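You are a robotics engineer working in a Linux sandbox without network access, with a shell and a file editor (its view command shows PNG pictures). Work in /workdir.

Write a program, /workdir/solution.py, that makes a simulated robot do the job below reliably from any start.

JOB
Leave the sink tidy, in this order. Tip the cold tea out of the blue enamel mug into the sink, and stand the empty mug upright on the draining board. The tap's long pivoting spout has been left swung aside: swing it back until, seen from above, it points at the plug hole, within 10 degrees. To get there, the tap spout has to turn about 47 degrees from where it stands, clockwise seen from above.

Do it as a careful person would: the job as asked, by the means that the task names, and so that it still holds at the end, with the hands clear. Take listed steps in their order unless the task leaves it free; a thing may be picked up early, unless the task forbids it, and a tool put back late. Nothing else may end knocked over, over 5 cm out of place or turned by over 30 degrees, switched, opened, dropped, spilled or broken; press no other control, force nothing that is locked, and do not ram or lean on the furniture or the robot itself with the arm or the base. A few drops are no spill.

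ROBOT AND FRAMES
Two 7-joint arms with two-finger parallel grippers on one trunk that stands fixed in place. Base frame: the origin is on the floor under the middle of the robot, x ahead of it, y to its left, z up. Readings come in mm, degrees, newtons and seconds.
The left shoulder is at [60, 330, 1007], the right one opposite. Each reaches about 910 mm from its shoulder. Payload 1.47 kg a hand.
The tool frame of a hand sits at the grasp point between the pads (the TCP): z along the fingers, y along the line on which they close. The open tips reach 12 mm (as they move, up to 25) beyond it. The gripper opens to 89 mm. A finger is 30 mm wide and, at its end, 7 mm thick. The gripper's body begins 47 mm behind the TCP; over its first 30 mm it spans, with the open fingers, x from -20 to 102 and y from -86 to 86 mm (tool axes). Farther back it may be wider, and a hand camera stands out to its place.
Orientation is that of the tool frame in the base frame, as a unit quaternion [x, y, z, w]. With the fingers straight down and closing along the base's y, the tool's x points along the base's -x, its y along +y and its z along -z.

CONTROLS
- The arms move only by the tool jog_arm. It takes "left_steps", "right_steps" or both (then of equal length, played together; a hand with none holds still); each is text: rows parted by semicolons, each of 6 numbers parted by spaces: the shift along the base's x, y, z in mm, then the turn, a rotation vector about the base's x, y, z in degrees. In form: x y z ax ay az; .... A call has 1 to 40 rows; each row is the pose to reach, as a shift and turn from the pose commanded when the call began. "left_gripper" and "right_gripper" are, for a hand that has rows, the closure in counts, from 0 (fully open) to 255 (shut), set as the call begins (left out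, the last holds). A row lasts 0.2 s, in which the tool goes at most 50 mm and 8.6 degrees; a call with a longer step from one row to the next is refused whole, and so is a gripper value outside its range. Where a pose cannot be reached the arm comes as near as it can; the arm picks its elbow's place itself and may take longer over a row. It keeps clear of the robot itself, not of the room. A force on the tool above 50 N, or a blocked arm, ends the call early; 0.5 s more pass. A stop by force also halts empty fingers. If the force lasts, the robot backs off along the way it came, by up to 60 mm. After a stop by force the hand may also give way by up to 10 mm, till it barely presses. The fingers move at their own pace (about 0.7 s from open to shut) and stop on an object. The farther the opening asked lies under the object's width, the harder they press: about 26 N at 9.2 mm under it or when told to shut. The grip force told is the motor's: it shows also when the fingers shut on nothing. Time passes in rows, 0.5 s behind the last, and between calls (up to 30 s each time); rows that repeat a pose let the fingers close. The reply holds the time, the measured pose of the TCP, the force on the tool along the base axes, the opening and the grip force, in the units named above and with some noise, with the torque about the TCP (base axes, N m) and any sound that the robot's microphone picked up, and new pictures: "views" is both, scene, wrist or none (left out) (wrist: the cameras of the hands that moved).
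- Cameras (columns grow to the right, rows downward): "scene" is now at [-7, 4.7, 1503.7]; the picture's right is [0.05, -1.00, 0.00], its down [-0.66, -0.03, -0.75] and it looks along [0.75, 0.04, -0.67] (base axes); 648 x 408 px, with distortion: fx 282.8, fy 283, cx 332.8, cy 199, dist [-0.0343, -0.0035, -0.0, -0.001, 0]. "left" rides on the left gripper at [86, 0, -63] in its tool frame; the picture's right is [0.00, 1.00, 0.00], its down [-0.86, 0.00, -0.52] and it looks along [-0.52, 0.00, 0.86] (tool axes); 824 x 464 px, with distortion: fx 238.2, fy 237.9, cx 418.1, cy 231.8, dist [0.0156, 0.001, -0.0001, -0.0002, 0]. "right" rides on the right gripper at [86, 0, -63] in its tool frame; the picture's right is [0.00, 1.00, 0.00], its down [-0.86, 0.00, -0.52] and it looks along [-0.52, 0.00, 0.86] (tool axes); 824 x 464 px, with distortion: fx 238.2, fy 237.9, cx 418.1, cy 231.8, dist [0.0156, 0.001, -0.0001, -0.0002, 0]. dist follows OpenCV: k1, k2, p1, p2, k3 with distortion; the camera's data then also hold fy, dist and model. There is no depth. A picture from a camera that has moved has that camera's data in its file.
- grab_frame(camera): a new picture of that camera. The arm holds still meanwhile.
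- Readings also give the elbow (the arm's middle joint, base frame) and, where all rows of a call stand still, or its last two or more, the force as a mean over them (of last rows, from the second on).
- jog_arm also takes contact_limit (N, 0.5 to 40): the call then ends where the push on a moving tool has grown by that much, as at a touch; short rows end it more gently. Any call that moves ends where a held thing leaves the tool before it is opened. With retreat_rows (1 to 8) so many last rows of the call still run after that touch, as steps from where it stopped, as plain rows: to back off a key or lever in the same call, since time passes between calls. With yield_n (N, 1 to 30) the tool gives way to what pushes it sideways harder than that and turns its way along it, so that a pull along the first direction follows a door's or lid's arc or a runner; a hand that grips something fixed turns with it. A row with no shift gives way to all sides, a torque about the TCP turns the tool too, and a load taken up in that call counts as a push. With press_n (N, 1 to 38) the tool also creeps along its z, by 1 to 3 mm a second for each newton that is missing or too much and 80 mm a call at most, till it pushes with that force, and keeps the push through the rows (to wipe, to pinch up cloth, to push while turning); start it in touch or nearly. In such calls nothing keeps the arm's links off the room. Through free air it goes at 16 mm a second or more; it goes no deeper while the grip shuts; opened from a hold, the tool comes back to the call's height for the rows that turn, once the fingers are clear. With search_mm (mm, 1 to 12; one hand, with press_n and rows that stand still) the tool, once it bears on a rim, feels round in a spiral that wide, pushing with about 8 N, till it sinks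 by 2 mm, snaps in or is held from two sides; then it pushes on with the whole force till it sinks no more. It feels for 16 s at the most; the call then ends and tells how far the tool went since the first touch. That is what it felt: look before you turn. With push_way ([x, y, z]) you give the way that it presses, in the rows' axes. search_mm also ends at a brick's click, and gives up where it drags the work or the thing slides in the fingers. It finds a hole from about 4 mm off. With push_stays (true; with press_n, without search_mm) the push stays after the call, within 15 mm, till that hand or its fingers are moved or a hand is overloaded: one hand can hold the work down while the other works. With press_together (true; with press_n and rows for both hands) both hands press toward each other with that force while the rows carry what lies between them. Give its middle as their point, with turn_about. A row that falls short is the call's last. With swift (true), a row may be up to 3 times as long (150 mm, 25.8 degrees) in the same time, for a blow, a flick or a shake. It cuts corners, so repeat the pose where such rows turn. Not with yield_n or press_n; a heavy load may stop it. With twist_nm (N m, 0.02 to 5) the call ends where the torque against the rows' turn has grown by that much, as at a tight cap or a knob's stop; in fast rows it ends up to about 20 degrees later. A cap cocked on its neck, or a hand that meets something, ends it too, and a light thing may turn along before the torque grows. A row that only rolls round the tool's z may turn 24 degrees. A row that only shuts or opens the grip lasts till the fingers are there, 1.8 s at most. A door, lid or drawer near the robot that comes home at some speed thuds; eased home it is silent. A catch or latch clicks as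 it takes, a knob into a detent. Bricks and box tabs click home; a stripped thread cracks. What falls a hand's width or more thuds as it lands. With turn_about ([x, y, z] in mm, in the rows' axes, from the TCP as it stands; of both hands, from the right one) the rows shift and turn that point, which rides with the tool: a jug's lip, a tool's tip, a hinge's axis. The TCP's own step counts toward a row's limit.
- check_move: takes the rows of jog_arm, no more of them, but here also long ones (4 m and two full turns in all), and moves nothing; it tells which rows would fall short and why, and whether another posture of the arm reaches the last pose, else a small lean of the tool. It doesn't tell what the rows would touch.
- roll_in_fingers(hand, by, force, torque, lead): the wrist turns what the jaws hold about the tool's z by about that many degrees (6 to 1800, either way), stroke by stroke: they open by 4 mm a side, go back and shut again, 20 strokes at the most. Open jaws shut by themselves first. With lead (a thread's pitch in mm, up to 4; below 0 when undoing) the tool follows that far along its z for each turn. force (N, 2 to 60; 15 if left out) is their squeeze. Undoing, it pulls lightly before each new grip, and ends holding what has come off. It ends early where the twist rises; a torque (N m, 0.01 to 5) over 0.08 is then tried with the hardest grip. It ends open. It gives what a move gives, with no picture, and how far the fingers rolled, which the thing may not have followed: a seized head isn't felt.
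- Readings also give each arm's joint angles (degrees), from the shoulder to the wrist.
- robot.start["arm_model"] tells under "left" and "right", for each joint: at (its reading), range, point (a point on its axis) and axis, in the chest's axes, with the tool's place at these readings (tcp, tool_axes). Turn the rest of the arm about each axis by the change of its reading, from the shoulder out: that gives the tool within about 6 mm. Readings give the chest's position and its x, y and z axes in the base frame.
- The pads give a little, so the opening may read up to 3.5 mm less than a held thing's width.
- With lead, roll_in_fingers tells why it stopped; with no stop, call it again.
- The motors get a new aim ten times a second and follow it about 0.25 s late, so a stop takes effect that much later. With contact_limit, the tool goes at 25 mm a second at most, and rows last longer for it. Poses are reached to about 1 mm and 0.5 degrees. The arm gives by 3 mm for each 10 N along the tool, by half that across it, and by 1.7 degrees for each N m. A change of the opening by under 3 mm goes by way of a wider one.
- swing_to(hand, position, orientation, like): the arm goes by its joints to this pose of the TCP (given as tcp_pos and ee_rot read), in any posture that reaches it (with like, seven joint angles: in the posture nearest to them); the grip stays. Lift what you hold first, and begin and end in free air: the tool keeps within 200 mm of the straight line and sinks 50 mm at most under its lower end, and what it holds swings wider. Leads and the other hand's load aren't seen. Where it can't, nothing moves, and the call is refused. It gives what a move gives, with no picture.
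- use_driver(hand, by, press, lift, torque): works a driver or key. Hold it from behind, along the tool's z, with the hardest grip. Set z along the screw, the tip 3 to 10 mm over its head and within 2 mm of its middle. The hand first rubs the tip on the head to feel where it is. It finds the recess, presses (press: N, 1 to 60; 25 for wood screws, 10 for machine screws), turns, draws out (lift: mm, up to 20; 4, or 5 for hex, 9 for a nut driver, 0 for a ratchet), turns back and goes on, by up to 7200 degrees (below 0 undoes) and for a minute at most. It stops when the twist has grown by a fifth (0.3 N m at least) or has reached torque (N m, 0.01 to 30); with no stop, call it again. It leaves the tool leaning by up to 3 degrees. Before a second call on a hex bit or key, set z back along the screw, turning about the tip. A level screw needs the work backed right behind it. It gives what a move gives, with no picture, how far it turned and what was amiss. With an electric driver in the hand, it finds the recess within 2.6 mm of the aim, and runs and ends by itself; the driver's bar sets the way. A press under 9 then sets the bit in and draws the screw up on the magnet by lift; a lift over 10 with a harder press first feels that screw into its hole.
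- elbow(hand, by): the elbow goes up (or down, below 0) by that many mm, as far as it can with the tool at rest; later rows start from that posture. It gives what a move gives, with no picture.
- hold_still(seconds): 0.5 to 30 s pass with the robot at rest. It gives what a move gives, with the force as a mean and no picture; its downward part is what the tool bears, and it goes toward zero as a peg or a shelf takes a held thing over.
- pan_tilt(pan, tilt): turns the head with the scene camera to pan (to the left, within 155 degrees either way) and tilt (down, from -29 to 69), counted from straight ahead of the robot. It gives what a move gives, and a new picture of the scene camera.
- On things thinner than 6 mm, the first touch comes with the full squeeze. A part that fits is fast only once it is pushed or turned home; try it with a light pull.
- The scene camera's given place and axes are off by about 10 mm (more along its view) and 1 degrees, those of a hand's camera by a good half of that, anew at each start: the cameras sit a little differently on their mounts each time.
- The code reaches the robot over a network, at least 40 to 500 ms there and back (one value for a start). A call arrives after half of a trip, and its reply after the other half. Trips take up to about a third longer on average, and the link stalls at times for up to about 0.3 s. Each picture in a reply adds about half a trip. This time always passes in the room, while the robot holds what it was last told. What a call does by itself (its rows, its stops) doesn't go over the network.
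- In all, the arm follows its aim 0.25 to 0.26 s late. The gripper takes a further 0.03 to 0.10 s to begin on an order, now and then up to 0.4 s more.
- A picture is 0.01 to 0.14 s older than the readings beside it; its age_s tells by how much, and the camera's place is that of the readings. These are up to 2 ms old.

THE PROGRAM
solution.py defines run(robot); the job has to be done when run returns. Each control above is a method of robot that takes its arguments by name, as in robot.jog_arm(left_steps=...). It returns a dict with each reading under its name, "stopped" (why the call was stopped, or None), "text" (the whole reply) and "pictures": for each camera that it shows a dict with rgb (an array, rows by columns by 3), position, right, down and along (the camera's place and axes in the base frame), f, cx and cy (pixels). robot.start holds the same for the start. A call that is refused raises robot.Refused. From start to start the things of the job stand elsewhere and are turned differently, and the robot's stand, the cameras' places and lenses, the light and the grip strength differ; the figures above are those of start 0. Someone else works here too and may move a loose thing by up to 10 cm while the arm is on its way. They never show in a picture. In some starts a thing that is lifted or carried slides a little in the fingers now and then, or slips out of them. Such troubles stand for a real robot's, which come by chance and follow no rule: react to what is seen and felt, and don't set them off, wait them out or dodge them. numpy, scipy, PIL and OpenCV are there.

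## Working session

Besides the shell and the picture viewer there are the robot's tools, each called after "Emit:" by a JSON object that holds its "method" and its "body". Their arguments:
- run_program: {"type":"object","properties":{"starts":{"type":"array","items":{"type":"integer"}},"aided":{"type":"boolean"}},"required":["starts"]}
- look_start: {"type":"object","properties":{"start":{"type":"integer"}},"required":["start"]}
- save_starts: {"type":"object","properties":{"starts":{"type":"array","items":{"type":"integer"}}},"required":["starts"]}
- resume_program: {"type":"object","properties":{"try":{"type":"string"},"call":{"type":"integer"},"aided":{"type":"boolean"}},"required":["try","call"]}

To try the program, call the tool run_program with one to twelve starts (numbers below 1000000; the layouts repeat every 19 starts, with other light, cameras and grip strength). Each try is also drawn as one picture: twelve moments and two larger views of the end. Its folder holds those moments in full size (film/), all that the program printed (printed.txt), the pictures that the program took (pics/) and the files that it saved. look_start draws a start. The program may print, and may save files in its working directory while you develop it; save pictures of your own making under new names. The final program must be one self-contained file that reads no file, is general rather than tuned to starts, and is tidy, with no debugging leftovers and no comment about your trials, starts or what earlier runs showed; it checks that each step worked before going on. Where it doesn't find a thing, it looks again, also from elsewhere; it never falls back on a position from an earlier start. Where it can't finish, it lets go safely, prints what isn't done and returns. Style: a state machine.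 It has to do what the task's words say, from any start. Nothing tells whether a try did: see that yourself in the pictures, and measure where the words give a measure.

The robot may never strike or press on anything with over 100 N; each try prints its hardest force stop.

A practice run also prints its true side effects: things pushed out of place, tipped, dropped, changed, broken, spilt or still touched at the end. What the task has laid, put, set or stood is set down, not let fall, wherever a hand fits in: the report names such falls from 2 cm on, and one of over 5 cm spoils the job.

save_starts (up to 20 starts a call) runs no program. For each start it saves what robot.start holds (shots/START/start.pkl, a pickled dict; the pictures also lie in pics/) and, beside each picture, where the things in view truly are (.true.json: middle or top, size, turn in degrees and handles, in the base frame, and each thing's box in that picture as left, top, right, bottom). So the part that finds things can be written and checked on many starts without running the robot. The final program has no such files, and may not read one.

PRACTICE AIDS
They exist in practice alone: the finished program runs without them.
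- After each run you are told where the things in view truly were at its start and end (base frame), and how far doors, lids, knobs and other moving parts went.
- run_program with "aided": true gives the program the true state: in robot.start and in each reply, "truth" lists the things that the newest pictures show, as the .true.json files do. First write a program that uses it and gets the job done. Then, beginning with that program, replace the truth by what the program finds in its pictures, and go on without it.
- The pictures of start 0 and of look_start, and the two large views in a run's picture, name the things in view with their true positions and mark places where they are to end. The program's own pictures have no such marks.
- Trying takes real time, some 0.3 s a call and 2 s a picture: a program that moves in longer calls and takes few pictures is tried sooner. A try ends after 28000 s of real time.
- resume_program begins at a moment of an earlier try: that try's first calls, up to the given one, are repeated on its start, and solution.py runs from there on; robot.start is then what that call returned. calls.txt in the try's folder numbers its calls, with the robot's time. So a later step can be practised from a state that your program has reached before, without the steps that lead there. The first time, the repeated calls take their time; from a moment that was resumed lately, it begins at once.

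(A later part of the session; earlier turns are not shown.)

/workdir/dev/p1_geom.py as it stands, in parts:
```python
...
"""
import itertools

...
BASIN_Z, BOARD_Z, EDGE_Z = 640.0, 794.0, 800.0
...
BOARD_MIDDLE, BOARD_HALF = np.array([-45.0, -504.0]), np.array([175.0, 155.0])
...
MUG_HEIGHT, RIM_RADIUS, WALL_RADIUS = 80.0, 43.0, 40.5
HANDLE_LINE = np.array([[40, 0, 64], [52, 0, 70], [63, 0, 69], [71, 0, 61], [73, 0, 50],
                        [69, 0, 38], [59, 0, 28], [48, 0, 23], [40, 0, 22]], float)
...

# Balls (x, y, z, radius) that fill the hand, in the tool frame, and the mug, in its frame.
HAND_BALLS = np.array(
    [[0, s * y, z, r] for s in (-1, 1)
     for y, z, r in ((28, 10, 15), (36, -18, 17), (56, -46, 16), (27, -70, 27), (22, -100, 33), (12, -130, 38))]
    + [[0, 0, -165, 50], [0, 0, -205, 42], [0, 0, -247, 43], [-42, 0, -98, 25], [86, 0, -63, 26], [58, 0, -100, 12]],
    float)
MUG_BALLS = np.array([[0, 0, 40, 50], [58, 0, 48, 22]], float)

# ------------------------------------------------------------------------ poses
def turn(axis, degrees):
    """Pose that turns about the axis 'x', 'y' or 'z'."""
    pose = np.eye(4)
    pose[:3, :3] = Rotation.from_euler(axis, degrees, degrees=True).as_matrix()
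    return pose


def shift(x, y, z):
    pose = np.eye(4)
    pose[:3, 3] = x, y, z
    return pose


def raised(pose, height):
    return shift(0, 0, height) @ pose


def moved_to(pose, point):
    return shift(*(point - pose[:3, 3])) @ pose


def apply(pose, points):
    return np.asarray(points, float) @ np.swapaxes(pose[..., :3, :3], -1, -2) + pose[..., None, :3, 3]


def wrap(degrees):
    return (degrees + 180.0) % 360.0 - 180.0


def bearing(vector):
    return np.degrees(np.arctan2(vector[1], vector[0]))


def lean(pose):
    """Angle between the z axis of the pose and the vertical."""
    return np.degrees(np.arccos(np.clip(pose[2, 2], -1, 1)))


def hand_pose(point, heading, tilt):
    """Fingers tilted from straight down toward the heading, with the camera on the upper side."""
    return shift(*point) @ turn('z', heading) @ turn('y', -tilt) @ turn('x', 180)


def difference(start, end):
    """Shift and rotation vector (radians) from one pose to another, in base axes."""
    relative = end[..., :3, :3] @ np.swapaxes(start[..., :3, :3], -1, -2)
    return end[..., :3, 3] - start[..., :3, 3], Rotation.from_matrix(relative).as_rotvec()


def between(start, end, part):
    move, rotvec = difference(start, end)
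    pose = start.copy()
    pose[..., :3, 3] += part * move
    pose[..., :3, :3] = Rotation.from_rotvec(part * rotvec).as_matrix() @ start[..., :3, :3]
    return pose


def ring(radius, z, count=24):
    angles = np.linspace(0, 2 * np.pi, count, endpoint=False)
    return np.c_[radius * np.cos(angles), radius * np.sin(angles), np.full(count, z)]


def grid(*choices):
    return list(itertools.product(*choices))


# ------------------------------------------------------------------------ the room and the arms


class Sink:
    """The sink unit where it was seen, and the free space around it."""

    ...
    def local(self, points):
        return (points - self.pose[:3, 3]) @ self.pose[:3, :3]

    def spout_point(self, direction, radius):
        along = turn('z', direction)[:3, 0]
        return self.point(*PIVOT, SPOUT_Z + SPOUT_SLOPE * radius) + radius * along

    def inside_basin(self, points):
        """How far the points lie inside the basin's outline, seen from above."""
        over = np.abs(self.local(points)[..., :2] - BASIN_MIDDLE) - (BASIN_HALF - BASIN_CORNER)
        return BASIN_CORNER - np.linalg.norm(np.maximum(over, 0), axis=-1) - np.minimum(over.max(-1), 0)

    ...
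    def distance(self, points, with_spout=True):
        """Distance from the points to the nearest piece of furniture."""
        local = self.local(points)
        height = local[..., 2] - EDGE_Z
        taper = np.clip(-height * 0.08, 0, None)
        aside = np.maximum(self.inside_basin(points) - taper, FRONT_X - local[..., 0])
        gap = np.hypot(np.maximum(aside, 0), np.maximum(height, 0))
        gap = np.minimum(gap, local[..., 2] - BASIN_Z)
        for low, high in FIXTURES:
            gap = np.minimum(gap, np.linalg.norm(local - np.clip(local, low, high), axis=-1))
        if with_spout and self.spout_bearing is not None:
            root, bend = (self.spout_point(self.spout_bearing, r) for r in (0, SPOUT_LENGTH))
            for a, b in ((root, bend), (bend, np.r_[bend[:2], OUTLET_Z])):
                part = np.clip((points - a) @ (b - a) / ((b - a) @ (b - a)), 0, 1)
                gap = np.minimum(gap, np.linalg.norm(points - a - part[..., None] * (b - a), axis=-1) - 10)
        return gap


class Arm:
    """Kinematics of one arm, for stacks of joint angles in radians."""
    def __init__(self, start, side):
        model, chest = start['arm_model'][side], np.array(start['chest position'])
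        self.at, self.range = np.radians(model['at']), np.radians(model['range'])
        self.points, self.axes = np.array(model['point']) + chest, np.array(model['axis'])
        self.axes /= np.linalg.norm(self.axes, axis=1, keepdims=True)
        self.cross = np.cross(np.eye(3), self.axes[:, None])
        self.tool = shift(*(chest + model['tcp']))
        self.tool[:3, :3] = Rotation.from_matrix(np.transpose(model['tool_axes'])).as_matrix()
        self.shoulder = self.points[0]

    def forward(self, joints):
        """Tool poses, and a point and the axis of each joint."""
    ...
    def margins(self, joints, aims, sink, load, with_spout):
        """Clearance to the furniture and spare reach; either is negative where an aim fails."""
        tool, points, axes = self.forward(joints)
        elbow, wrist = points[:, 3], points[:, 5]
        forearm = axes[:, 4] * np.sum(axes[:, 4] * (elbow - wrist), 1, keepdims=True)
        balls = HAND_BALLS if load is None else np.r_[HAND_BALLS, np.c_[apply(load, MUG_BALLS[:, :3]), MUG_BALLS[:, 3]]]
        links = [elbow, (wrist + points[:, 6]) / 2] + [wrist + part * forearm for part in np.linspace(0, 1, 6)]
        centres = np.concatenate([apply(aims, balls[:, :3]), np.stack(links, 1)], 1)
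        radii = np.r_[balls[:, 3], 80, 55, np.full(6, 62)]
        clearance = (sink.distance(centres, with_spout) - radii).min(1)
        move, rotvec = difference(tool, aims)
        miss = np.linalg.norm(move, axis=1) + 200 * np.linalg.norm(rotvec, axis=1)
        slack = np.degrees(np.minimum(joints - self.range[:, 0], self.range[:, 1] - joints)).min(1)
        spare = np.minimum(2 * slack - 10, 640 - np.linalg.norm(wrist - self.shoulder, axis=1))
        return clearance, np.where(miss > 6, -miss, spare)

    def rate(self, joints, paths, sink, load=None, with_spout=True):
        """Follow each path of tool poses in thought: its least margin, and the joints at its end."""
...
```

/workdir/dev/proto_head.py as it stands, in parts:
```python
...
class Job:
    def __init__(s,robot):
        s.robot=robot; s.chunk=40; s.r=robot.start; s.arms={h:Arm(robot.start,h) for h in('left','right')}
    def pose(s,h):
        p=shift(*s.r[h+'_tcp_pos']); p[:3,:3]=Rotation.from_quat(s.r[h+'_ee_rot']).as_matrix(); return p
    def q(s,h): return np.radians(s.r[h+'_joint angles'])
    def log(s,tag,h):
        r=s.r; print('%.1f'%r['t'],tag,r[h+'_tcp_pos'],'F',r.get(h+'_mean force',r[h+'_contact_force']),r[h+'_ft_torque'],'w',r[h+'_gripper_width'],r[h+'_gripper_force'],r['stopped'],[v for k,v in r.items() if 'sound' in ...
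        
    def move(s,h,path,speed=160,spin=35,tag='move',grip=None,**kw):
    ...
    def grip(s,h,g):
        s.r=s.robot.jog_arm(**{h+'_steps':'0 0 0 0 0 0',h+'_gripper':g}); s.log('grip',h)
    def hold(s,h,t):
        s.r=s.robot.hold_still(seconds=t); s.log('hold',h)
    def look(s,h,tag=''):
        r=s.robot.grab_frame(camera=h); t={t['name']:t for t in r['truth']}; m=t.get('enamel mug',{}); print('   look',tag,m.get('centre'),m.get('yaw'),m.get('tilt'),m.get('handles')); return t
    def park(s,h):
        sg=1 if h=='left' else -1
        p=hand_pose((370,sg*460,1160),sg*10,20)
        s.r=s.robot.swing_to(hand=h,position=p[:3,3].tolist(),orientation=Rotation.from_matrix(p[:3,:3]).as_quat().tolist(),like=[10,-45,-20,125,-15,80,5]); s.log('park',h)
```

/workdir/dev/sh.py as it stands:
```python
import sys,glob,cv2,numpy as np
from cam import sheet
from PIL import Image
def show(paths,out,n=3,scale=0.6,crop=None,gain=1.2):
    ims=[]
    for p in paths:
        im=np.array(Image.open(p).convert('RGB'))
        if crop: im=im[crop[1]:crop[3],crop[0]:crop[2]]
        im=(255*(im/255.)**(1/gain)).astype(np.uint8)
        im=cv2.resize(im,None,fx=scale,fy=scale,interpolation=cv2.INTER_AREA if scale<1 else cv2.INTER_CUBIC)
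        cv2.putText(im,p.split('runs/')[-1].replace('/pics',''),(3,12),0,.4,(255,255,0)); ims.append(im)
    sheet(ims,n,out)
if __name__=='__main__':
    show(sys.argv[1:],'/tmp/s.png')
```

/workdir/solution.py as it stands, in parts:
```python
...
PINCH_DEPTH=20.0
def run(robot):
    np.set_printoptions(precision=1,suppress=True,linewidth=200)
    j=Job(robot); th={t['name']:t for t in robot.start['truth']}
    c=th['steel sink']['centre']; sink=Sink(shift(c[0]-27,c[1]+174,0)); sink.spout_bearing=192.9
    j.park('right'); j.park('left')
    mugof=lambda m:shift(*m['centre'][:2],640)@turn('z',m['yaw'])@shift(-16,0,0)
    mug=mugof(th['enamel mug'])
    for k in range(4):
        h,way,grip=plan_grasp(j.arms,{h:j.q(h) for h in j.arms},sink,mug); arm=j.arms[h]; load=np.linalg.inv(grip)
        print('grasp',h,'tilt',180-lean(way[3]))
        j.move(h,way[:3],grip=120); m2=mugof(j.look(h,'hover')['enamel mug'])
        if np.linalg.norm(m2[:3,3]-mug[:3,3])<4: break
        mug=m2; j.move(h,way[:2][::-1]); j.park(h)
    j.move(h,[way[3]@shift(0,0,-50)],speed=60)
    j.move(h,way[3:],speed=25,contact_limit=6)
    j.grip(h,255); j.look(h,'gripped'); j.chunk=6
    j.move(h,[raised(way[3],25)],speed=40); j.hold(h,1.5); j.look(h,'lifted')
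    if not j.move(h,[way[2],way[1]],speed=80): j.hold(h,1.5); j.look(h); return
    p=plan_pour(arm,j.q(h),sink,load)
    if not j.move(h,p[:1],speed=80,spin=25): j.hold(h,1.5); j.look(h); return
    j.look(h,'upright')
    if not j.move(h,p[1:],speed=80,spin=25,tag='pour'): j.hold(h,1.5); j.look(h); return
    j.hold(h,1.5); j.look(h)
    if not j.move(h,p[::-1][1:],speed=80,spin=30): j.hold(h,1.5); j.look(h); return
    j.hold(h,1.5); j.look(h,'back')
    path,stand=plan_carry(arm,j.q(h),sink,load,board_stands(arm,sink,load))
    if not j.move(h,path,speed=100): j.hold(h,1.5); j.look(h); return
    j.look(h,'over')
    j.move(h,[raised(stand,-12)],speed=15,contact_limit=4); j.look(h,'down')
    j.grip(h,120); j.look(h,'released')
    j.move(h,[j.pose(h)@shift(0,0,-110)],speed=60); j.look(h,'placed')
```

```bash
cd /workdir/runs; head -28 007_start3/printed.txt | cut -c1-150; head -26 007_start5/printed.txt | cut -c1-150; cd ../dev;  python3 -c "
from sh import *
fs=sorted(glob.glob('../runs/007_start3/pics/0*_right.png'))[2:8]+sorted(glob.glob('../runs/007_start5/pics/0*_left.png'))[2:8]
show(fs,'/tmp/s.png',n=4,scale=0.9,crop=(280,140,700,464))"
```

```text
3.7 park [370.2, -460.6, 1159.7] F [-0.1, -0.1, 0.3] [-0.01, 0.0, -0.02] w 88.9 0.1 None []
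7.5 park [370.0, 460.4, 1159.9] F [0.1, 0.7, 0.1] [-0.04, 0.0, -0.02] w 88.7 0.0 None []
grasp right tilt 20.0
16.5 move [497.7, 3.0, 794.1] F [0.0, 0.7, -0.8] [0.0, 0.0, 0.03] w 47.4 0.0 None []
   look hover [553.0, 11.0, 680.0] 69.0 0 [[573.0, 64.0, 691.0]]
19.2 move [512.2, 11.6, 747.5] F [0.6, -0.2, -0.3] [0.0, 0.03, 0.0] w 47.4 0.2 None []
22.7 move [523.4, 25.5, 698.9] F [-0.5, 0.1, 0.2] [-0.02, 0.02, 0.03] w 47.4 0.1 None []
24.1 grip [523.3, 25.4, 699.4] F [0.0, -0.12, 0.86] [-0.19, -0.1, -0.03] w 9.2 28.1 None []
   look gripped [552.0, 12.0, 680.0] 69.0 0 [[573.0, 65.0, 691.0]]
26.6 move [525.7, 23.3, 725.0] F [0.5, -0.1, -3.0] [0.04, 0.06, 0.01] w 9.2 27.9 None []
28.9 hold [525.8, 23.2, 724.9] F [-0.07, -0.05, -2.54] [0.06, 0.06, -0.01] w 9.2 28.0 None []
   look lifted [554.0, 10.0, 705.0] 69.0 1 [[575.0, 63.0, 716.0]]
31.6 move [497.6, 4.6, 795.3] F [-0.5, 0.9, -2.3] [0.02, 0.06, 0.01] w 9.2 27.2 None []
33.6 move [484.5, 92.3, 835.2] F [0.1, -0.1, -2.8] [0.06, 0.13, 0.0] w 9.2 28.1 None []
35.1 move [479.7, 118.3, 850.9] F [1.2, -0.3, -2.4] [0.05, 0.07, 0.02] w 9.2 27.6 None []
37.9 move [464.0, 195.5, 855.8] F [-0.1, 1.0, -2.5] [0.09, 0.01, 0.01] w 9.2 27.8 None []
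39.5 move [456.3, 240.2, 861.3] F [0.4, -0.3, -2.7] [0.08, 0.01, 0.0] w 9.2 27.6 None []
   look upright [479.0, 218.0, 842.0] 49.0 1 [[516.0, 261.0, 853.0]]
42.1 pour [462.1, 247.1, 891.9] F [0.2, -0.3, -3.4] [0.06, 0.0, -0.02] w 9.2 28.1 None []
44.1 pour [481.2, 238.8, 926.8] F [0.0, -0.2, -3.0] [-0.01, -0.05, -0.02] w 8.7 27.9 None []
46.2 pour [502.9, 213.6, 949.4] F [1.0, 0.1, -1.1] [-0.05, -0.05, 0.02] w 8.7 28.2 None []
48.4 pour [520.4, 177.6, 955.6] F [0.8, 0.4, -1.5] [-0.05, -0.01, -0.03] w 8.7 27.7 None []
49.8 pour [521.6, 164.2, 954.9] F [-0.2, 0.0, -1.3] [-0.03, -0.03, 0.0] w 8.7 27.9 None []
52.1 hold [521.7, 164.2, 955.1] F [-0.06, 0.06, -1.38] [-0.07, -0.03, 0.0] w 8.7 28.0 None []
   look  [511.0, 195.0, 937.0] 14.0 121 [[569.0, 200.0, 932.0]]
54.6 move [510.2, 203.1, 954.0] F [-0.6, 1.1, -1.8] [0.0, -0.01, -0.02] w 9.4 28.0 None []
56.7 move [485.2, 236.0, 932.2] F [-0.5, -0.1, -1.9] [-0.01, -0.01, -0.02] w 9.4 27.9 None []
58.9 move [461.9, 246.3, 889.8] F [-0.8, -0.4, -0.7] [0.03, -0.02, 0.0] w 9.0 28.0 None []
3.7 park [370.0, -460.1, 1160.1] F [-0.1, -0.1, -0.3] [0.03, 0.05, 0.0] w 88.9 0.2 None []
7.3 park [370.1, 460.4, 1160.3] F [-0.8, -0.5, 0.0] [-0.03, 0.03, 0.01] w 89.0 0.0 None []
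grasp left tilt 30.0
14.7 move [578.5, 1.1, 787.5] F [-0.3, 0.2, 0.4] [0.0, 0.02, 0.03] w 46.9 0.1 None []
   look hover [597.0, -73.0, 680.0] -59.0 0 [[626.0, -121.0, 691.0]]
17.1 move [594.3, -14.9, 742.1] F [-0.1, -0.1, 0.4] [0.02, 0.0, 0.01] w 46.9 0.0 None []
20.3 move [614.1, -35.3, 699.9] F [0.0, 0.7, 0.1] [-0.01, -0.01, 0.02] w 46.9 0.0 None []
21.6 grip [613.7, -35.1, 699.1] F [-0.44, -0.09, 0.1] [-0.06, 0.01, -0.02] w 11.2 27.6 None []
   look gripped [600.0, -74.0, 680.0] -53.0 0 [[634.0, -120.0, 691.0]]
23.8 move [615.8, -33.1, 725.9] F [-0.4, 0.2, -2.4] [0.13, -0.03, -0.02] w 11.2 27.3 None []
26.1 hold [615.6, -33.2, 725.4] F [0.04, -0.06, -2.72] [0.05, -0.05, 0.01] w 11.2 27.9 None []
   look lifted [602.0, -73.0, 706.0] -53.0 1 [[636.0, -118.0, 717.0]]
28.5 move [578.8, -0.2, 784.1] F [-1.1, -0.5, -2.1] [0.06, -0.07, -0.01] w 11.2 28.1 None []
30.4 move [535.9, 58.9, 841.0] F [-0.1, -0.2, -3.3] [0.09, -0.05, 0.01] w 11.2 27.6 None []
31.6 move [529.8, 69.1, 850.2] F [1.0, -0.6, -2.1] [0.05, -0.04, -0.02] w 11.2 28.1 None []
34.2 move [562.0, 134.9, 829.4] F [-0.1, 0.6, -2.8] [0.1, -0.03, -0.01] w 11.2 28.0 None []
36.1 move [598.9, 210.2, 800.3] F [-1.2, 0.4, -3.4] [0.05, -0.05, 0.03] w 11.2 28.1 None []
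38.0 move [631.8, 279.8, 779.1] F [0.1, -0.6, -2.2] [0.12, 0.0, -0.02] w 11.2 27.7 None []
   look upright [619.0, 240.0, 760.0] -52.0 1 [[654.0, 195.0, 771.0]]
40.3 pour [638.0, 275.9, 808.6] F [-0.1, -0.3, -2.7] [0.01, -0.04, 0.01] w 11.2 27.1 None []
42.4 pour [649.7, 262.3, 835.6] F [0.4, 0.1, -2.7] [-0.02, -0.1, -0.03] w 11.2 27.7 None []
44.4 pour [653.5, 234.4, 857.3] F [0.2, -0.5, -2.1] [-0.06, -0.01, 0.03] w 11.2 28.2 None []
46.3 pour [650.3, 197.6, 863.8] F [-0.3, 0.1, -0.8] [-0.07, 0.01, -0.02] w 11.2 28.0 None []
47.6 pour [645.0, 187.1, 862.1] F [0.5, 0.0, -2.5] [-0.06, 0.0, 0.04] w 11.2 27.8 None []
49.8 hold [645.2, 187.5, 861.9] F [-0.11, 0.26, -1.37] [-0.07, -0.01, -0.01] w 11.2 28.2 None []
   look  [632.0, 227.0, 842.0] 36.0 120 [[656.0, 237.0, 791.0]]
```

View /tmp/s.png

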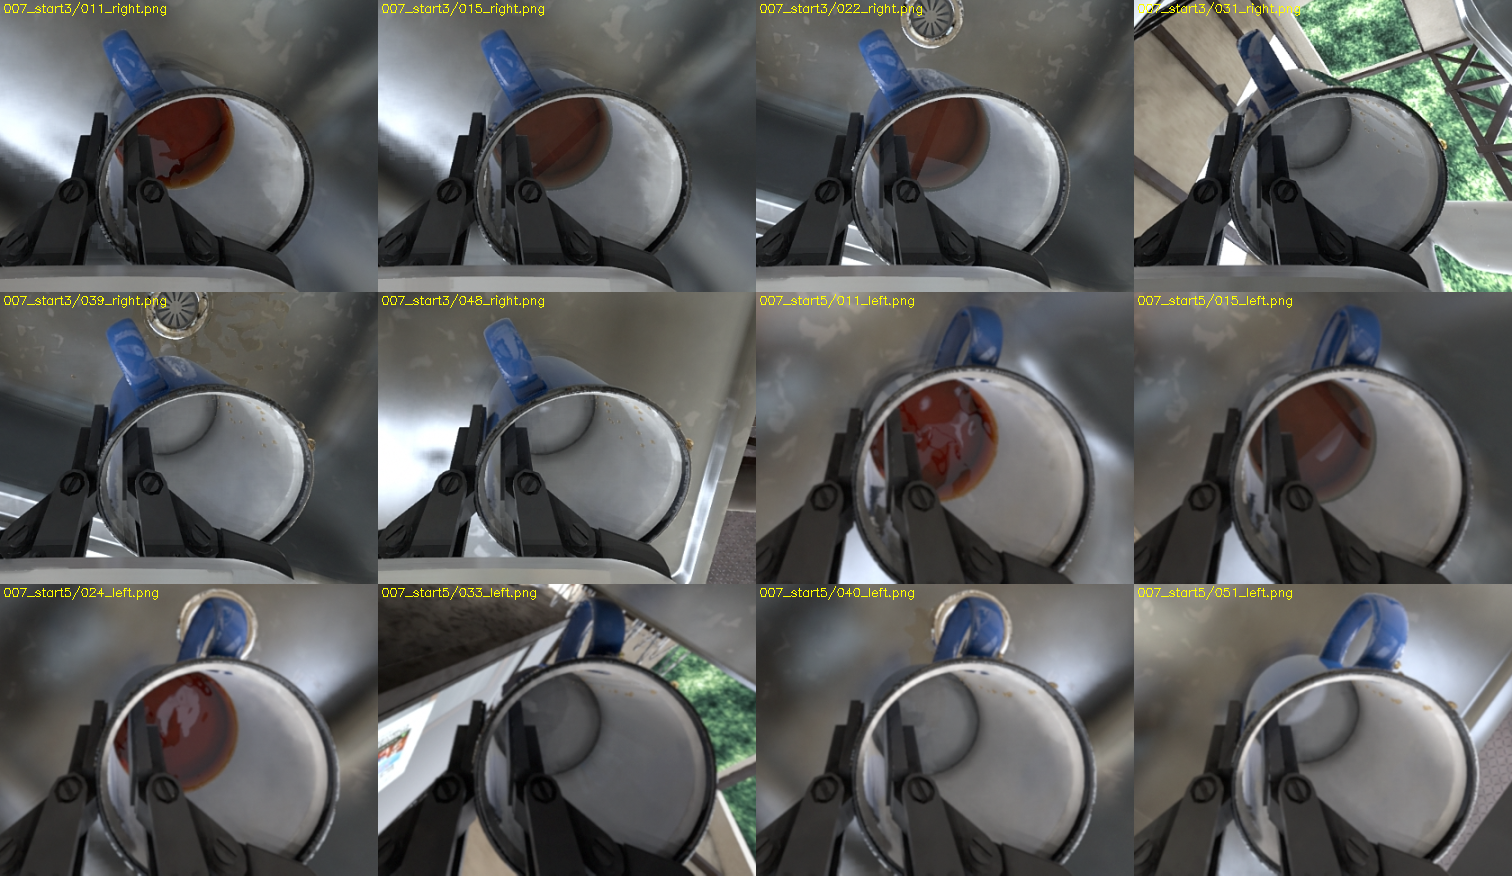

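```bash
cd /workdir/dev; cp p3_plan.py p3_old.py; python3 - <<'E'
s=open('p1_geom.py').read()
s=s.replace('''MUG_BALLS = np.array([[0, 0, 40, 50], [58, 0, 48, 22]], float)
''','')
s=s.replace("# Balls (x, y, z, radius) that fill the hand, in the tool frame, and the mug, in its frame.","# Balls (x, y, z, radius) that fill the hand, in the tool frame.")
s=s.replace('''# ------------------------------------------------------------------------ the room and the arms

''','''# ------------------------------------------------------------------------ the room and the arms
MUG_OUTLINE = np.r_[ring(RIM_RADIUS, MUG_HEIGHT, 8), ring(WALL_RADIUS, 0, 8), HANDLE_LINE[2:7:2]]
MUG_LEEWAY = 10.0                 # the mug may pass nearer to the furniture than the arm may

''')
s=s.replace('''        balls = HAND_BALLS if load is None else np.r_[HAND_BALLS, np.c_[apply(load, MUG_BALLS[:, :3]), MUG_BALLS[:, 3]]]
''','''        balls = HAND_BALLS
        if load is not None:
            balls = np.r_[balls, np.c_[apply(load, MUG_OUTLINE), np.full(len(MUG_OUTLINE), -MUG_LEEWAY)]]
''')
s=s.replace('''        gap = np.hypot(np.maximum(aside, 0), np.maximum(height, 0))
''','''        gap = np.hypot(np.maximum(aside, 0), np.maximum(height, 0)) + np.minimum(np.maximum(aside, height), 0)
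''')
open('p1_geom.py','w').write(s)
E
cat > p3_plan.py <<'E'
# ------------------------------------------------------------------------ planning
PINCH_RADIUS = 36.0
FIRM_TILT = 30.0                  # a pinch that slants more is only good for a short, low move
HOVER, LIFT = 100.0, 25.0
POUR_TILT = 115.0
AMPLE, FAIR, SCANT = 30.0, 18.0, 4.0      # margins: more is no better; good enough; the least that will do

Plan = collections.namedtuple('Plan', 'side path margin joints')


def ranked(side, paths, costs, margins, joints):
    """The paths that will do, as (worth, plan), the best trade of margin against cost first."""
    options = [(min(margin, AMPLE) - cost, Plan(side, list(path), margin, end))
               for path, cost, margin, end in zip(paths, costs, margins, joints) if margin >= SCANT]
    return sorted(options, key=lambda option: -option[0])


def best_of(options):
    return max(options, key=lambda option: option[0])[1] if options else None


def facing(tool):
    """Bearing of the hand's camera side."""
    return bearing(np.cross(tool[:3, 1], [0, 0, -1]))


def slant(load):
    """Angle between the fingers and the axis of the held mug."""
    return 180 - lean(load)


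def pinch(azimuth, sense, tilt):
    """Tool pose in the mug's frame with one finger inside the rim and one outside."""
    depth = np.interp(abs(tilt), (FIRM_TILT, 60), (20, 4))
    return turn('z', azimuth) @ hand_pose((PINCH_RADIUS, 0, MUG_HEIGHT - depth), 90 * sense, tilt)


def standing(load, point, heading):
    """Tool pose at which the held mug stands upright at the point, the hand facing the heading."""
    tool = np.linalg.inv(load)
    return shift(*point) @ turn('z', heading - facing(tool)) @ tool


def plan_carry(arm, joints, sink, load, to_board):
    """Path that stands the held mug on the draining board, or else in the open part of the basin."""
    here = arm.forward(joints[None])[0][0]
    if to_board:
        spots = [(np.r_[BOARD_MIDDLE + offset, BOARD_Z], 0.12 * np.hypot(*offset)) for offset in grid((0, -35, -70), (0, 35, 70))]
        veers, floor = (-30, -15, 0, 15, 30), EDGE_Z
    else:
        spots = [(np.r_[x, y, BASIN_Z], 0) for x, y in grid((-70, 0, 60), (-120, 110))]
        veers, floor = range(-180, 180, 30), BASIN_Z if sink.inside_basin(here[:3, 3]) > 0 else EDGE_Z
    paths, costs = [], []
    for (spot, cost), veer, height, front in grid(spots, veers, (35, 70), (0, 70)):
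        point = sink.point(*spot)
        stand = standing(load, point, bearing(point - arm.shoulder) + veer)
        start = raised(here, max(floor + height - apply(here @ load, MUG_OUTLINE)[:, 2].min(), 0))
        end = raised(stand, floor + height - point[2])
        middle = shift(*(-front * sink.pose[:3, 0])) @ between(start, end, 0.5)
        paths.append([start, middle, end, raised(stand, LIFT)])
        costs.append(cost + 0.02 * (abs(veer) + height + front))
    return best_of(ranked(arm.side, paths, costs, *arm.rate(joints, paths, sink, load)))


def plan_pour(arm, joints, sink, load):
    """Path that brings the held mug over the open basin and tips it there, away from the fingers.

    Its second pose is the last at which the mug is upright.
    """
    here, tool = arm.forward(joints[None])[0][0], np.linalg.inv(load)
    away = bearing(-tool[:3, 3])
    ahead = np.sign(wrap(facing(tool) - away))
    paths, costs = [], []
    for skew, spot, height, veer, swivel in grid(
            (0, 30, 60), ((-70, -20), (-70, 80), (0, 60)), (790, 830, 870), (-30, 0, 30), (0, 35, 70, 105)):
        lip = turn('z', away + ahead * skew) @ shift(RIM_RADIUS, 0, MUG_HEIGHT)
        point = sink.point(*spot, height)
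        upright = moved_to(standing(load, point, bearing(point - arm.shoulder) + veer) @ load @ lip, point)
        tipping = [upright @ turn('z', -ahead * swivel * part) @ turn('y', POUR_TILT * part) @ np.linalg.inv(lip) @ tool
                   for part in np.linspace(0, 1, 9)]
        paths.append([raised(between(here, tipping[0], 0.5), 10)] + tipping)
        costs.append(0.06 * (height - 790) + 0.03 * (abs(veer) + swivel + skew))
    return best_of(ranked(arm.side, paths, costs, *arm.rate(joints, paths, sink, load)))


def ways_in(arm, joints, sink, mug):
    """Ranked paths to a pinch of the rim, each ending with its hover and its grasp pose."""
    paths, costs = [], []
    for azimuth, sense, tilt in grid(range(45, 316, 15), (1, -1), range(-60, 61, 10)):
        grasp = mug @ pinch(azimuth, sense, tilt)
        if lean(grasp) < 117 or (sink.distance(apply(grasp, HAND_BALLS[:, :3])) - HAND_BALLS[:, 3]).min() < SCANT:
            continue
        veer = abs(wrap(facing(grasp) - bearing(grasp[:3, 3] - arm.shoulder)))
        if lean(mug) < 30 and (veer > 110 or tilt < 0):
            continue
        hover = grasp @ shift(0, 0, -HOVER)
        x, y, z = sink.local(hover[:3, 3])
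        for spot in ((x, y), (-90, np.clip(y, -80, 200)), (-90, np.clip(y, 40, 200))):
            entry = moved_to(hover, sink.point(*spot, max(z + 30, 930)))
            paths.append([entry, moved_to(entry, sink.point(*spot, max(z, 850))), hover, grasp])
            costs.append(0.04 * veer + 0.12 * abs(abs(tilt) - 20) + 0.1 * max(0, abs(azimuth - 180) - 110))
    return ranked(arm.side, paths, costs, *arm.rate(joints, paths, sink)) if paths else []


def plan_grasp(arms, joints, sink, mug, full):
    """Path to the pinch from which the rest of the mug's journey has the best margin.

    Where no firm pinch serves, one is taken by which the mug can be stood in the open basin.
    """
    options = sorted((option for side, arm in arms.items() for option in ways_in(arm, joints[side], sink, mug)),
                     key=lambda option: -option[0])
    for direct in (True, False):
        weighed = []
        for _, plan in options:
            arm, grasp = arms[plan.side], plan.path[-1]
            load = np.linalg.inv(grasp) @ mug
            if direct and (lean(mug) > 30 or slant(load) > FIRM_TILT + 1):
                continue
            if any(other.side == plan.side and np.linalg.norm(difference(other.path[-1], grasp)[1]) < 0.3 for _, other in weighed):
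                continue
            margin, lifted = plan.margin, arm.rate(plan.joints, [[raised(grasp, LIFT)]], sink)[1][0]
            if direct and full:
                pour = plan_pour(arm, lifted, sink, load)
                margin = min(margin, pour.margin if pour else 0)
                lifted = arm.rate(pour.joints, [pour.path[:0:-1]], sink)[1][0] if pour else lifted
            carry = plan_carry(arm, lifted, sink, load, direct) if margin >= SCANT else None
            weighed.append((min(margin, carry.margin if carry else 0), plan))
            if weighed[-1][0] >= FAIR or len(weighed) == 6:
                break
        if weighed and max(margin for margin, _ in weighed) >= SCANT:
            return best_of(weighed)
    return None


def plan_swing(arms, joints, sink, goal):
    """Path that straddles the spout from above, takes it round to the goal bearing and rises again."""
    directions = sink.spout_bearing + np.linspace(0, wrap(goal - sink.spout_bearing), 9)
    paths, costs = [], []
    for tilt, radius in grid((25, 35, 45), (110, 125)):
        arc = [raised(hand_pose(sink.spout_point(direction, radius), direction + 180, tilt), 6) for direction in directions]
        paths.append([raised(arc[0], 80)] + arc + [raised(arc[-1], 70)])
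        costs.append(0.1 * abs(tilt - 35) + 0.1 * (125 - radius))
    return best_of([option for side, arm in arms.items()
                    for option in ranked(side, paths, costs, *arm.rate(joints[side], paths, sink, with_spout=False))])


E
sed -i 's/^import itertools/import collections\nimport itertools/; s/^        self.shoulder = self.points\[0\]/        self.side, self.shoulder = side, self.points[0]/' p1_geom.py
cat > t_plan.py <<'E'
import sys,json,pickle,time
exec(open('p1_geom.py').read()); exec(open('p3_plan.py').read())
np.set_printoptions(precision=0,suppress=True,linewidth=200)
def truth(s):
    th={}
    for c in ['scene','left','right']:
        for t in json.load(open(f'../shots/{s}/pics/000_{c}.true.json'))['things']: th.setdefault(t['name'],t)
    c=th['steel sink']['centre']; sink=Sink(shift(c[0]-27,c[1]+174,0)); sink.spout_bearing=192.9
    m=th['enamel mug']; mug=shift(*m['centre'][:2],640)@turn('z',m['yaw'])@shift(-16,0,0)
    return sink,mug
PARK={'left':np.radians([9.5,-45.5,-20.5,126,-15.5,77.4,3]),'right':np.radians([9.8,-45.7,-20.7,126,-15.6,77.5,3])}
def whole(arms,sink,mug,tag,full=True):
    t0=time.time(); g=plan_grasp(arms,PARK,sink,mug,full); t1=time.time()
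    if g is None: print(tag,'NO GRASP',sink.local(mug[:3,3]),round(bearing(mug[:3,0]))); return False
    arm=arms[g.side]; load=np.linalg.inv(g.path[-1])@mug
    q=arm.rate(g.joints,[[raised(g.path[-1],25)]],sink)[1][0]
    out=f'{tag} {g.side} mug {sink.local(mug[:3,3])[:2]} tilt {slant(load):.0f} head {facing(g.path[-1]):.0f} m {g.margin:.0f} q {np.degrees(g.joints)}'
    if slant(load)>31 or lean(mug)>30:
        c=plan_carry(arm,q,sink,load,False); print(out,'RESTAND',c and round(c.margin),'t %.1f'%(t1-t0)); return True
    p=plan_pour(arm,q,sink,load)
    if p is None: print(out,'NO POUR'); return True
    out+=f' pour {p.margin:.0f}/{arm.rate(q,[p.path],sink,load)[0][0]:.0f} tcp {p.path[-1][:3,3]}'
    m3,q=arm.rate(p.joints,[p.path[:0:-1]],sink,load)
    c=plan_carry(arm,q[0],sink,load,True)
    if c is None: print(out,'NO PLACE'); return True
    m4,q=arm.rate(q[0],[c.path],sink,load)
    print(out,'back',m3,'place %.0f'%c.margin,m4,sink.local((c.path[-1]@load)[:3,3])[:2]-BOARD_MIDDLE,'t %.1f'%(t1-t0)); return True
if __name__=='__main__':
  for s in range(19):
    st=pickle.load(open(f'../shots/{s}/start.pkl','rb')); arms={h:Arm(st,h) for h in PARK}
    sink,mug=truth(s); whole(arms,sink,mug,s)
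E
OMP_NUM_THREADS=1 python3 t_plan.py
```

```text
0 left mug [ 133. -172.] tilt 30 head -18 m 15 q [ 17.  64.   4.  76. -18.  11.  17.] pour 32/31 tcp [636. 244. 866.] back [36.] place 29 [29.] [ 0. 35.] t 3.5
1 left mug [  42. -151.] tilt 20 head -14 m 33 q [ 22.  48.  -4. 103.   5.   9.   1.] pour 39/39 tcp [637. 295. 866.] back [39.] place 29 [29.] [ 0. 35.] t 5.2
2 right mug [-153.   50.] tilt 10 head 48 m 11 q [ 45.  62.  10.  71. -14.  38.  12.] pour 22/22 tcp [535. 181. 950.] back [22.] place 25 [25.] [0. 0.] t 6.9
3 right mug [ -23. -203.] tilt 20 head 39 m 36 q [ 37.  40.   0. 118.   5.   2.  -6.] pour 31/31 tcp [505. 265. 910.] back [31.] place 29 [29.] [0. 0.] t 4.8
4 left mug [-74.  -7.] tilt 20 head -20 m 32 q [ 15.  31.   9. 140.  28. -12. -26.] pour 38/38 tcp [597. 192. 854.] back [38.] place 29 [29.] [-35.  70.] t 2.9
5 right mug [ -31. -208.] tilt 20 head 31 m 36 q [ 32.  41.  -1. 116.   7.   3.  -6.] pour 36/36 tcp [554. 214. 910.] back [36.] place 29 [29.] [0. 0.] t 3.5
6 right mug [  23. -171.] tilt 20 head 28 m 35 q [ 27.  50.   4.  98. -14.  13.  14.] pour 41/41 tcp [570. 118. 946.] back [41.] place 29 [29.] [0. 0.] t 5.5
7 left mug [84. 85.] tilt 20 head -6 m 36 q [ 16.  56. -10.  87.  20.  19. -12.] pour 30/30 tcp [621. 187. 866.] back [30.] place 29 [29.] [-70.  70.] t 5.0
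8 right mug [ 46. -96.] tilt 20 head 35 m 30 q [31. 68.  2. 63. -2. 29. -1.] pour 41/41 tcp [619. 118. 946.] back [41.] place 29 [29.] [0. 0.] t 3.3
9 left mug [  -7. -153.] tilt 20 head -31 m 34 q [ 37.  45.  -5. 108.  19.   7. -15.] pour 32/32 tcp [571. 186. 866.] back [32.] place 29 [29.] [ 0. 70.] t 2.7
10 left mug [-116. -182.] tilt 20 head -45 m 30 q [ 36.  42.  -5. 111.  46.  10. -56.] pour 36/36 tcp [686. 244. 906.] back [36.] place 29 [29.] [-70.  70.] t 4.1
11 left mug [138. -70.] tilt 30 head -18 m 32 q [ 15.  57.   1.  91.   8.   3. -11.] pour 34/34 tcp [570. 238. 906.] back [32.] place 29 [29.] [0. 0.] t 2.8
12 right mug [ -86. -135.] tilt 20 head 44 m 36 q [ 39.  49.   1. 101.   4.  11.  -8.] pour 22/22 tcp [535. 231. 950.] back [22.] place 25 [25.] [0. 0.] t 4.5
13 left mug [ -13. -238.] tilt 30 head -36 m 31 q [ 42.  55. -17.  91.  75.  14. -70.] pour 33/33 tcp [700. 298. 854.] back [33.] place 29 [29.] [-35.   0.] t 2.3
14 left mug [127. -87.] tilt 30 head 11 m 36 q [ 11.  65.   6.  70. -47.  24.  63.] pour 38/34 tcp [686. 244. 866.] back [42.] place 29 [29.] [-70.  35.] t 2.7
15 left mug [149. -25.] tilt 20 head -49 m 36 q [ 36.  55. -26.  91.  63.  34. -78.] pour 34/32 tcp [521. 186. 866.] back [34.] place 29 [29.] [ 0. 35.] t 4.1
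16 left mug [ 17. -91.] tilt 20 head -23 m 32 q [ 31.  47.  -2. 104.  -3.   9.  10.] pour 30/30 tcp [572. 134. 866.] back [30.] place 29 [29.] [-70.  70.] t 5.5
17 left mug [34. 60.] tilt 20 head -5 m 36 q [ 17.  43.  -6. 114.  11.   4.  -2.] pour 32/32 tcp [571. 186. 866.] back [32.] place 27 [27.] [-35.  35.] t 3.7
18 left mug [63. 36.] tilt 20 head -19 m 36 q [ 22.  47.  -5. 104.  20.  10. -18.] pour 31/31 tcp [572. 134. 866.] back [31.] place 29 [29.] [-70.  70.] t 4.2
```

```bash
cd /workdir/dev; cat > t_park.py <<'E'
from t_plan import *
st=pickle.load(open(f'../shots/0/start.pkl','rb')); arms={h:Arm(st,h) for h in PARK}
sink,mug=truth(0)
for h,sg in (('left',1),('right',-1)):
  for x,y,z,hd,tl in ((370,460,1160,-20,45),(400,440,1160,-25,40),(400,440,1140,-30,45)):
    m,q=arms[h].rate(PARK[h],[[hand_pose((x,sg*y,z),sg*hd,tl)]],sink); print(h,x,y,z,hd,tl,m,np.degrees(q))
E
python3 t_park.py
```

```text
left 370 460 1160 -20 45 [40.] [[ 20. -68. -36. 140. -15.  60. -26.]]
left 400 440 1160 -25 40 [39.] [[ 25. -59. -36. 134. -13.  62. -29.]]
left 400 440 1140 -30 45 [40.] [[ 27. -65. -41. 139. -13.  58. -34.]]
right 370 460 1160 -20 45 [40.] [[ 20. -69. -36. 140. -16.  60. -26.]]
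right 400 440 1160 -25 40 [39.] [[ 25. -59. -36. 134. -13.  62. -28.]]
right 400 440 1140 -30 45 [40.] [[ 27. -65. -41. 139. -14.  58. -34.]]
```

```bash
cd /workdir/dev; python3 - <<'E'
s=open('proto_head.py').read()
s=s.replace("hand_pose((370,sg*460,1160),sg*10,20)","hand_pose((400,sg*440,1160),-sg*25,40)").replace("like=[10,-45,-20,125,-15,80,5]","like=[25,-59,-36,134,-13,62,-29]")
s=s.replace("def log(s,tag,h):","def log(s,tag,h):\n        s.widths.append(s.r[h+'_gripper_width'])").replace("s.chunk=40;","s.chunk=40; s.widths=[]; s.shots=[];")
s=s.replace("r=s.robot.grab_frame(camera=h);","r=s.robot.grab_frame(camera=h); s.save(tag,h,r);")
s+='''
    def save(s,tag,h,r):
        import pickle
        p=dict(r['pictures'][h]); p['rgb']=cv2.imencode('.png',np.ascontiguousarray(p['rgb']))[1]
        s.shots.append(dict(tag=tag,camera=h,pic=p,truth=r['truth'],tool=None if h=='scene' else s.pose(h),width=s.r.get(h+'_gripper_width')))
        pickle.dump(s.shots,open('shots.pkl','wb'))
'''
open('proto_head.py','w').write(s)
open('e2.py','w').write('''
def run(robot):
    np.set_printoptions(precision=1,suppress=True,linewidth=200)
    j=Job(robot)
    try: go(j,robot)
    finally: print('SUMMARY',j.notes, 'widths',[w for w in j.widths if w<30 and not 16<w<19])
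def go(j,robot):
    j.notes=[]; th={t['name']:t for t in robot.start['truth']}
    c=th['steel sink']['centre']; sink=Sink(shift(c[0]-27,c[1]+174,0)); sink.spout_bearing=192.9
    j.park('right'); j.park('left')
    mugof=lambda m:shift(*m['centre'][:2],640)@turn('z',m['yaw'])@shift(-16,0,0)
    for c in ('scene','left','right'): th.update(j.look(c,'survey'))
    mug=mugof(th['enamel mug'])
    for k in range(4):
        g=plan_grasp(j.arms,{h:j.q(h) for h in j.arms},sink,mug,True); h=g.side; way=g.path; arm=j.arms[h]; load=np.linalg.inv(way[3])@mug
        j.notes.append((h,round(slant(load))))
        same=lambda t:np.linalg.norm(mugof(t['enamel mug'])[:3,3]-mug[:3,3])<4
        j.move(h,way[:1],grip=120); t=j.look(h,'entry')
        if same(t):
            j.move(h,way[1:3]); t=j.look(h,'hover')
            if same(t):
                j.move(h,[way[3]@shift(0,0,-55)],speed=60); t=j.look(h,'near')
                if same(t): break
                j.notes.append('MOVED at near')
            else: j.notes.append('MOVED at hover')
            j.move(h,way[:3][::-1])
        else: j.notes.append('MOVED at entry')
        mug=mugof(t['enamel mug']); j.park(h)
    j.move(h,way[3:],speed=25,contact_limit=6); t=j.look(h,'at')
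    if not same(t): j.notes.append('MOVED at grasp'); return
    j.grip(h,255); j.chunk=10
    def lost(): j.notes.append('LOST'); j.hold(h,1.5); j.look(h,'lost')
    def look(tag): j.notes.append((tag,j.look(h,tag)['enamel mug']['tilt']))
    j.move(h,[raised(way[3],25)],speed=40); j.hold(h,1.5); look('lifted')
    p=plan_pour(arm,j.q(h),sink,load).path
    if not j.move(h,p[:2],speed=80,spin=25): return lost()
    look('upright')
    if not j.move(h,p[2:],speed=80,spin=25,tag='pour'): return lost()
    j.hold(h,1.5); look('tipped')
    if not j.move(h,p[:0:-1][1:],speed=80,spin=30): return lost()
    j.hold(h,1.5); look('back')
    path=plan_carry(arm,j.q(h),sink,load,True).path
    if not j.move(h,path,speed=100): return lost()
    look('over'); j.chunk=40
    j.move(h,[raised(path[-1],-37)],speed=15,contact_limit=4)
    j.grip(h,120)
    j.move(h,[j.pose(h)@shift(0,0,-110)],speed=60); look('placed')
    j.move(h,[moved_to(j.pose(h),np.r_[420,j.pose(h)[1,3],1120])]); j.park(h)
    g=plan_swing(j.arms,{h:j.q(h) for h in j.arms},sink,146.4); h=g.side; path=g.path
    view=hand_pose(sink.point(10,-100,1070),0,45)
    j.move(h,[view],grip=100); j.look(h,'spoutview')
    j.move(h,path[:1]); j.look(h,'spoutabove')
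    j.move(h,path[1:2],speed=25,contact_limit=6); j.grip(h,205)
    j.move(h,path[2:-1],speed=40,spin=20)
    j.grip(h,100); j.move(h,path[-1:],speed=60); j.look(h,'spoutabove2'); j.move(h,[view]); j.look(h,'spoutview2')
    j.park(h)
    for c in ('scene','left','right'): j.look(c,'end')
''')
E
cat p1_geom.py p3_plan.py proto_head.py e2.py | sed "s/print('%.1f'%r\['t'\],tag/LOG('%.1f'%r['t'],tag/; s/print('   look'/LOG('   look'/" > ../solution.py; cat >> ../solution.py <<'E'
def LOG(*a):
    with open('log.txt','a') as f: print(*a,file=f)
E
```

```text
(no output)
```

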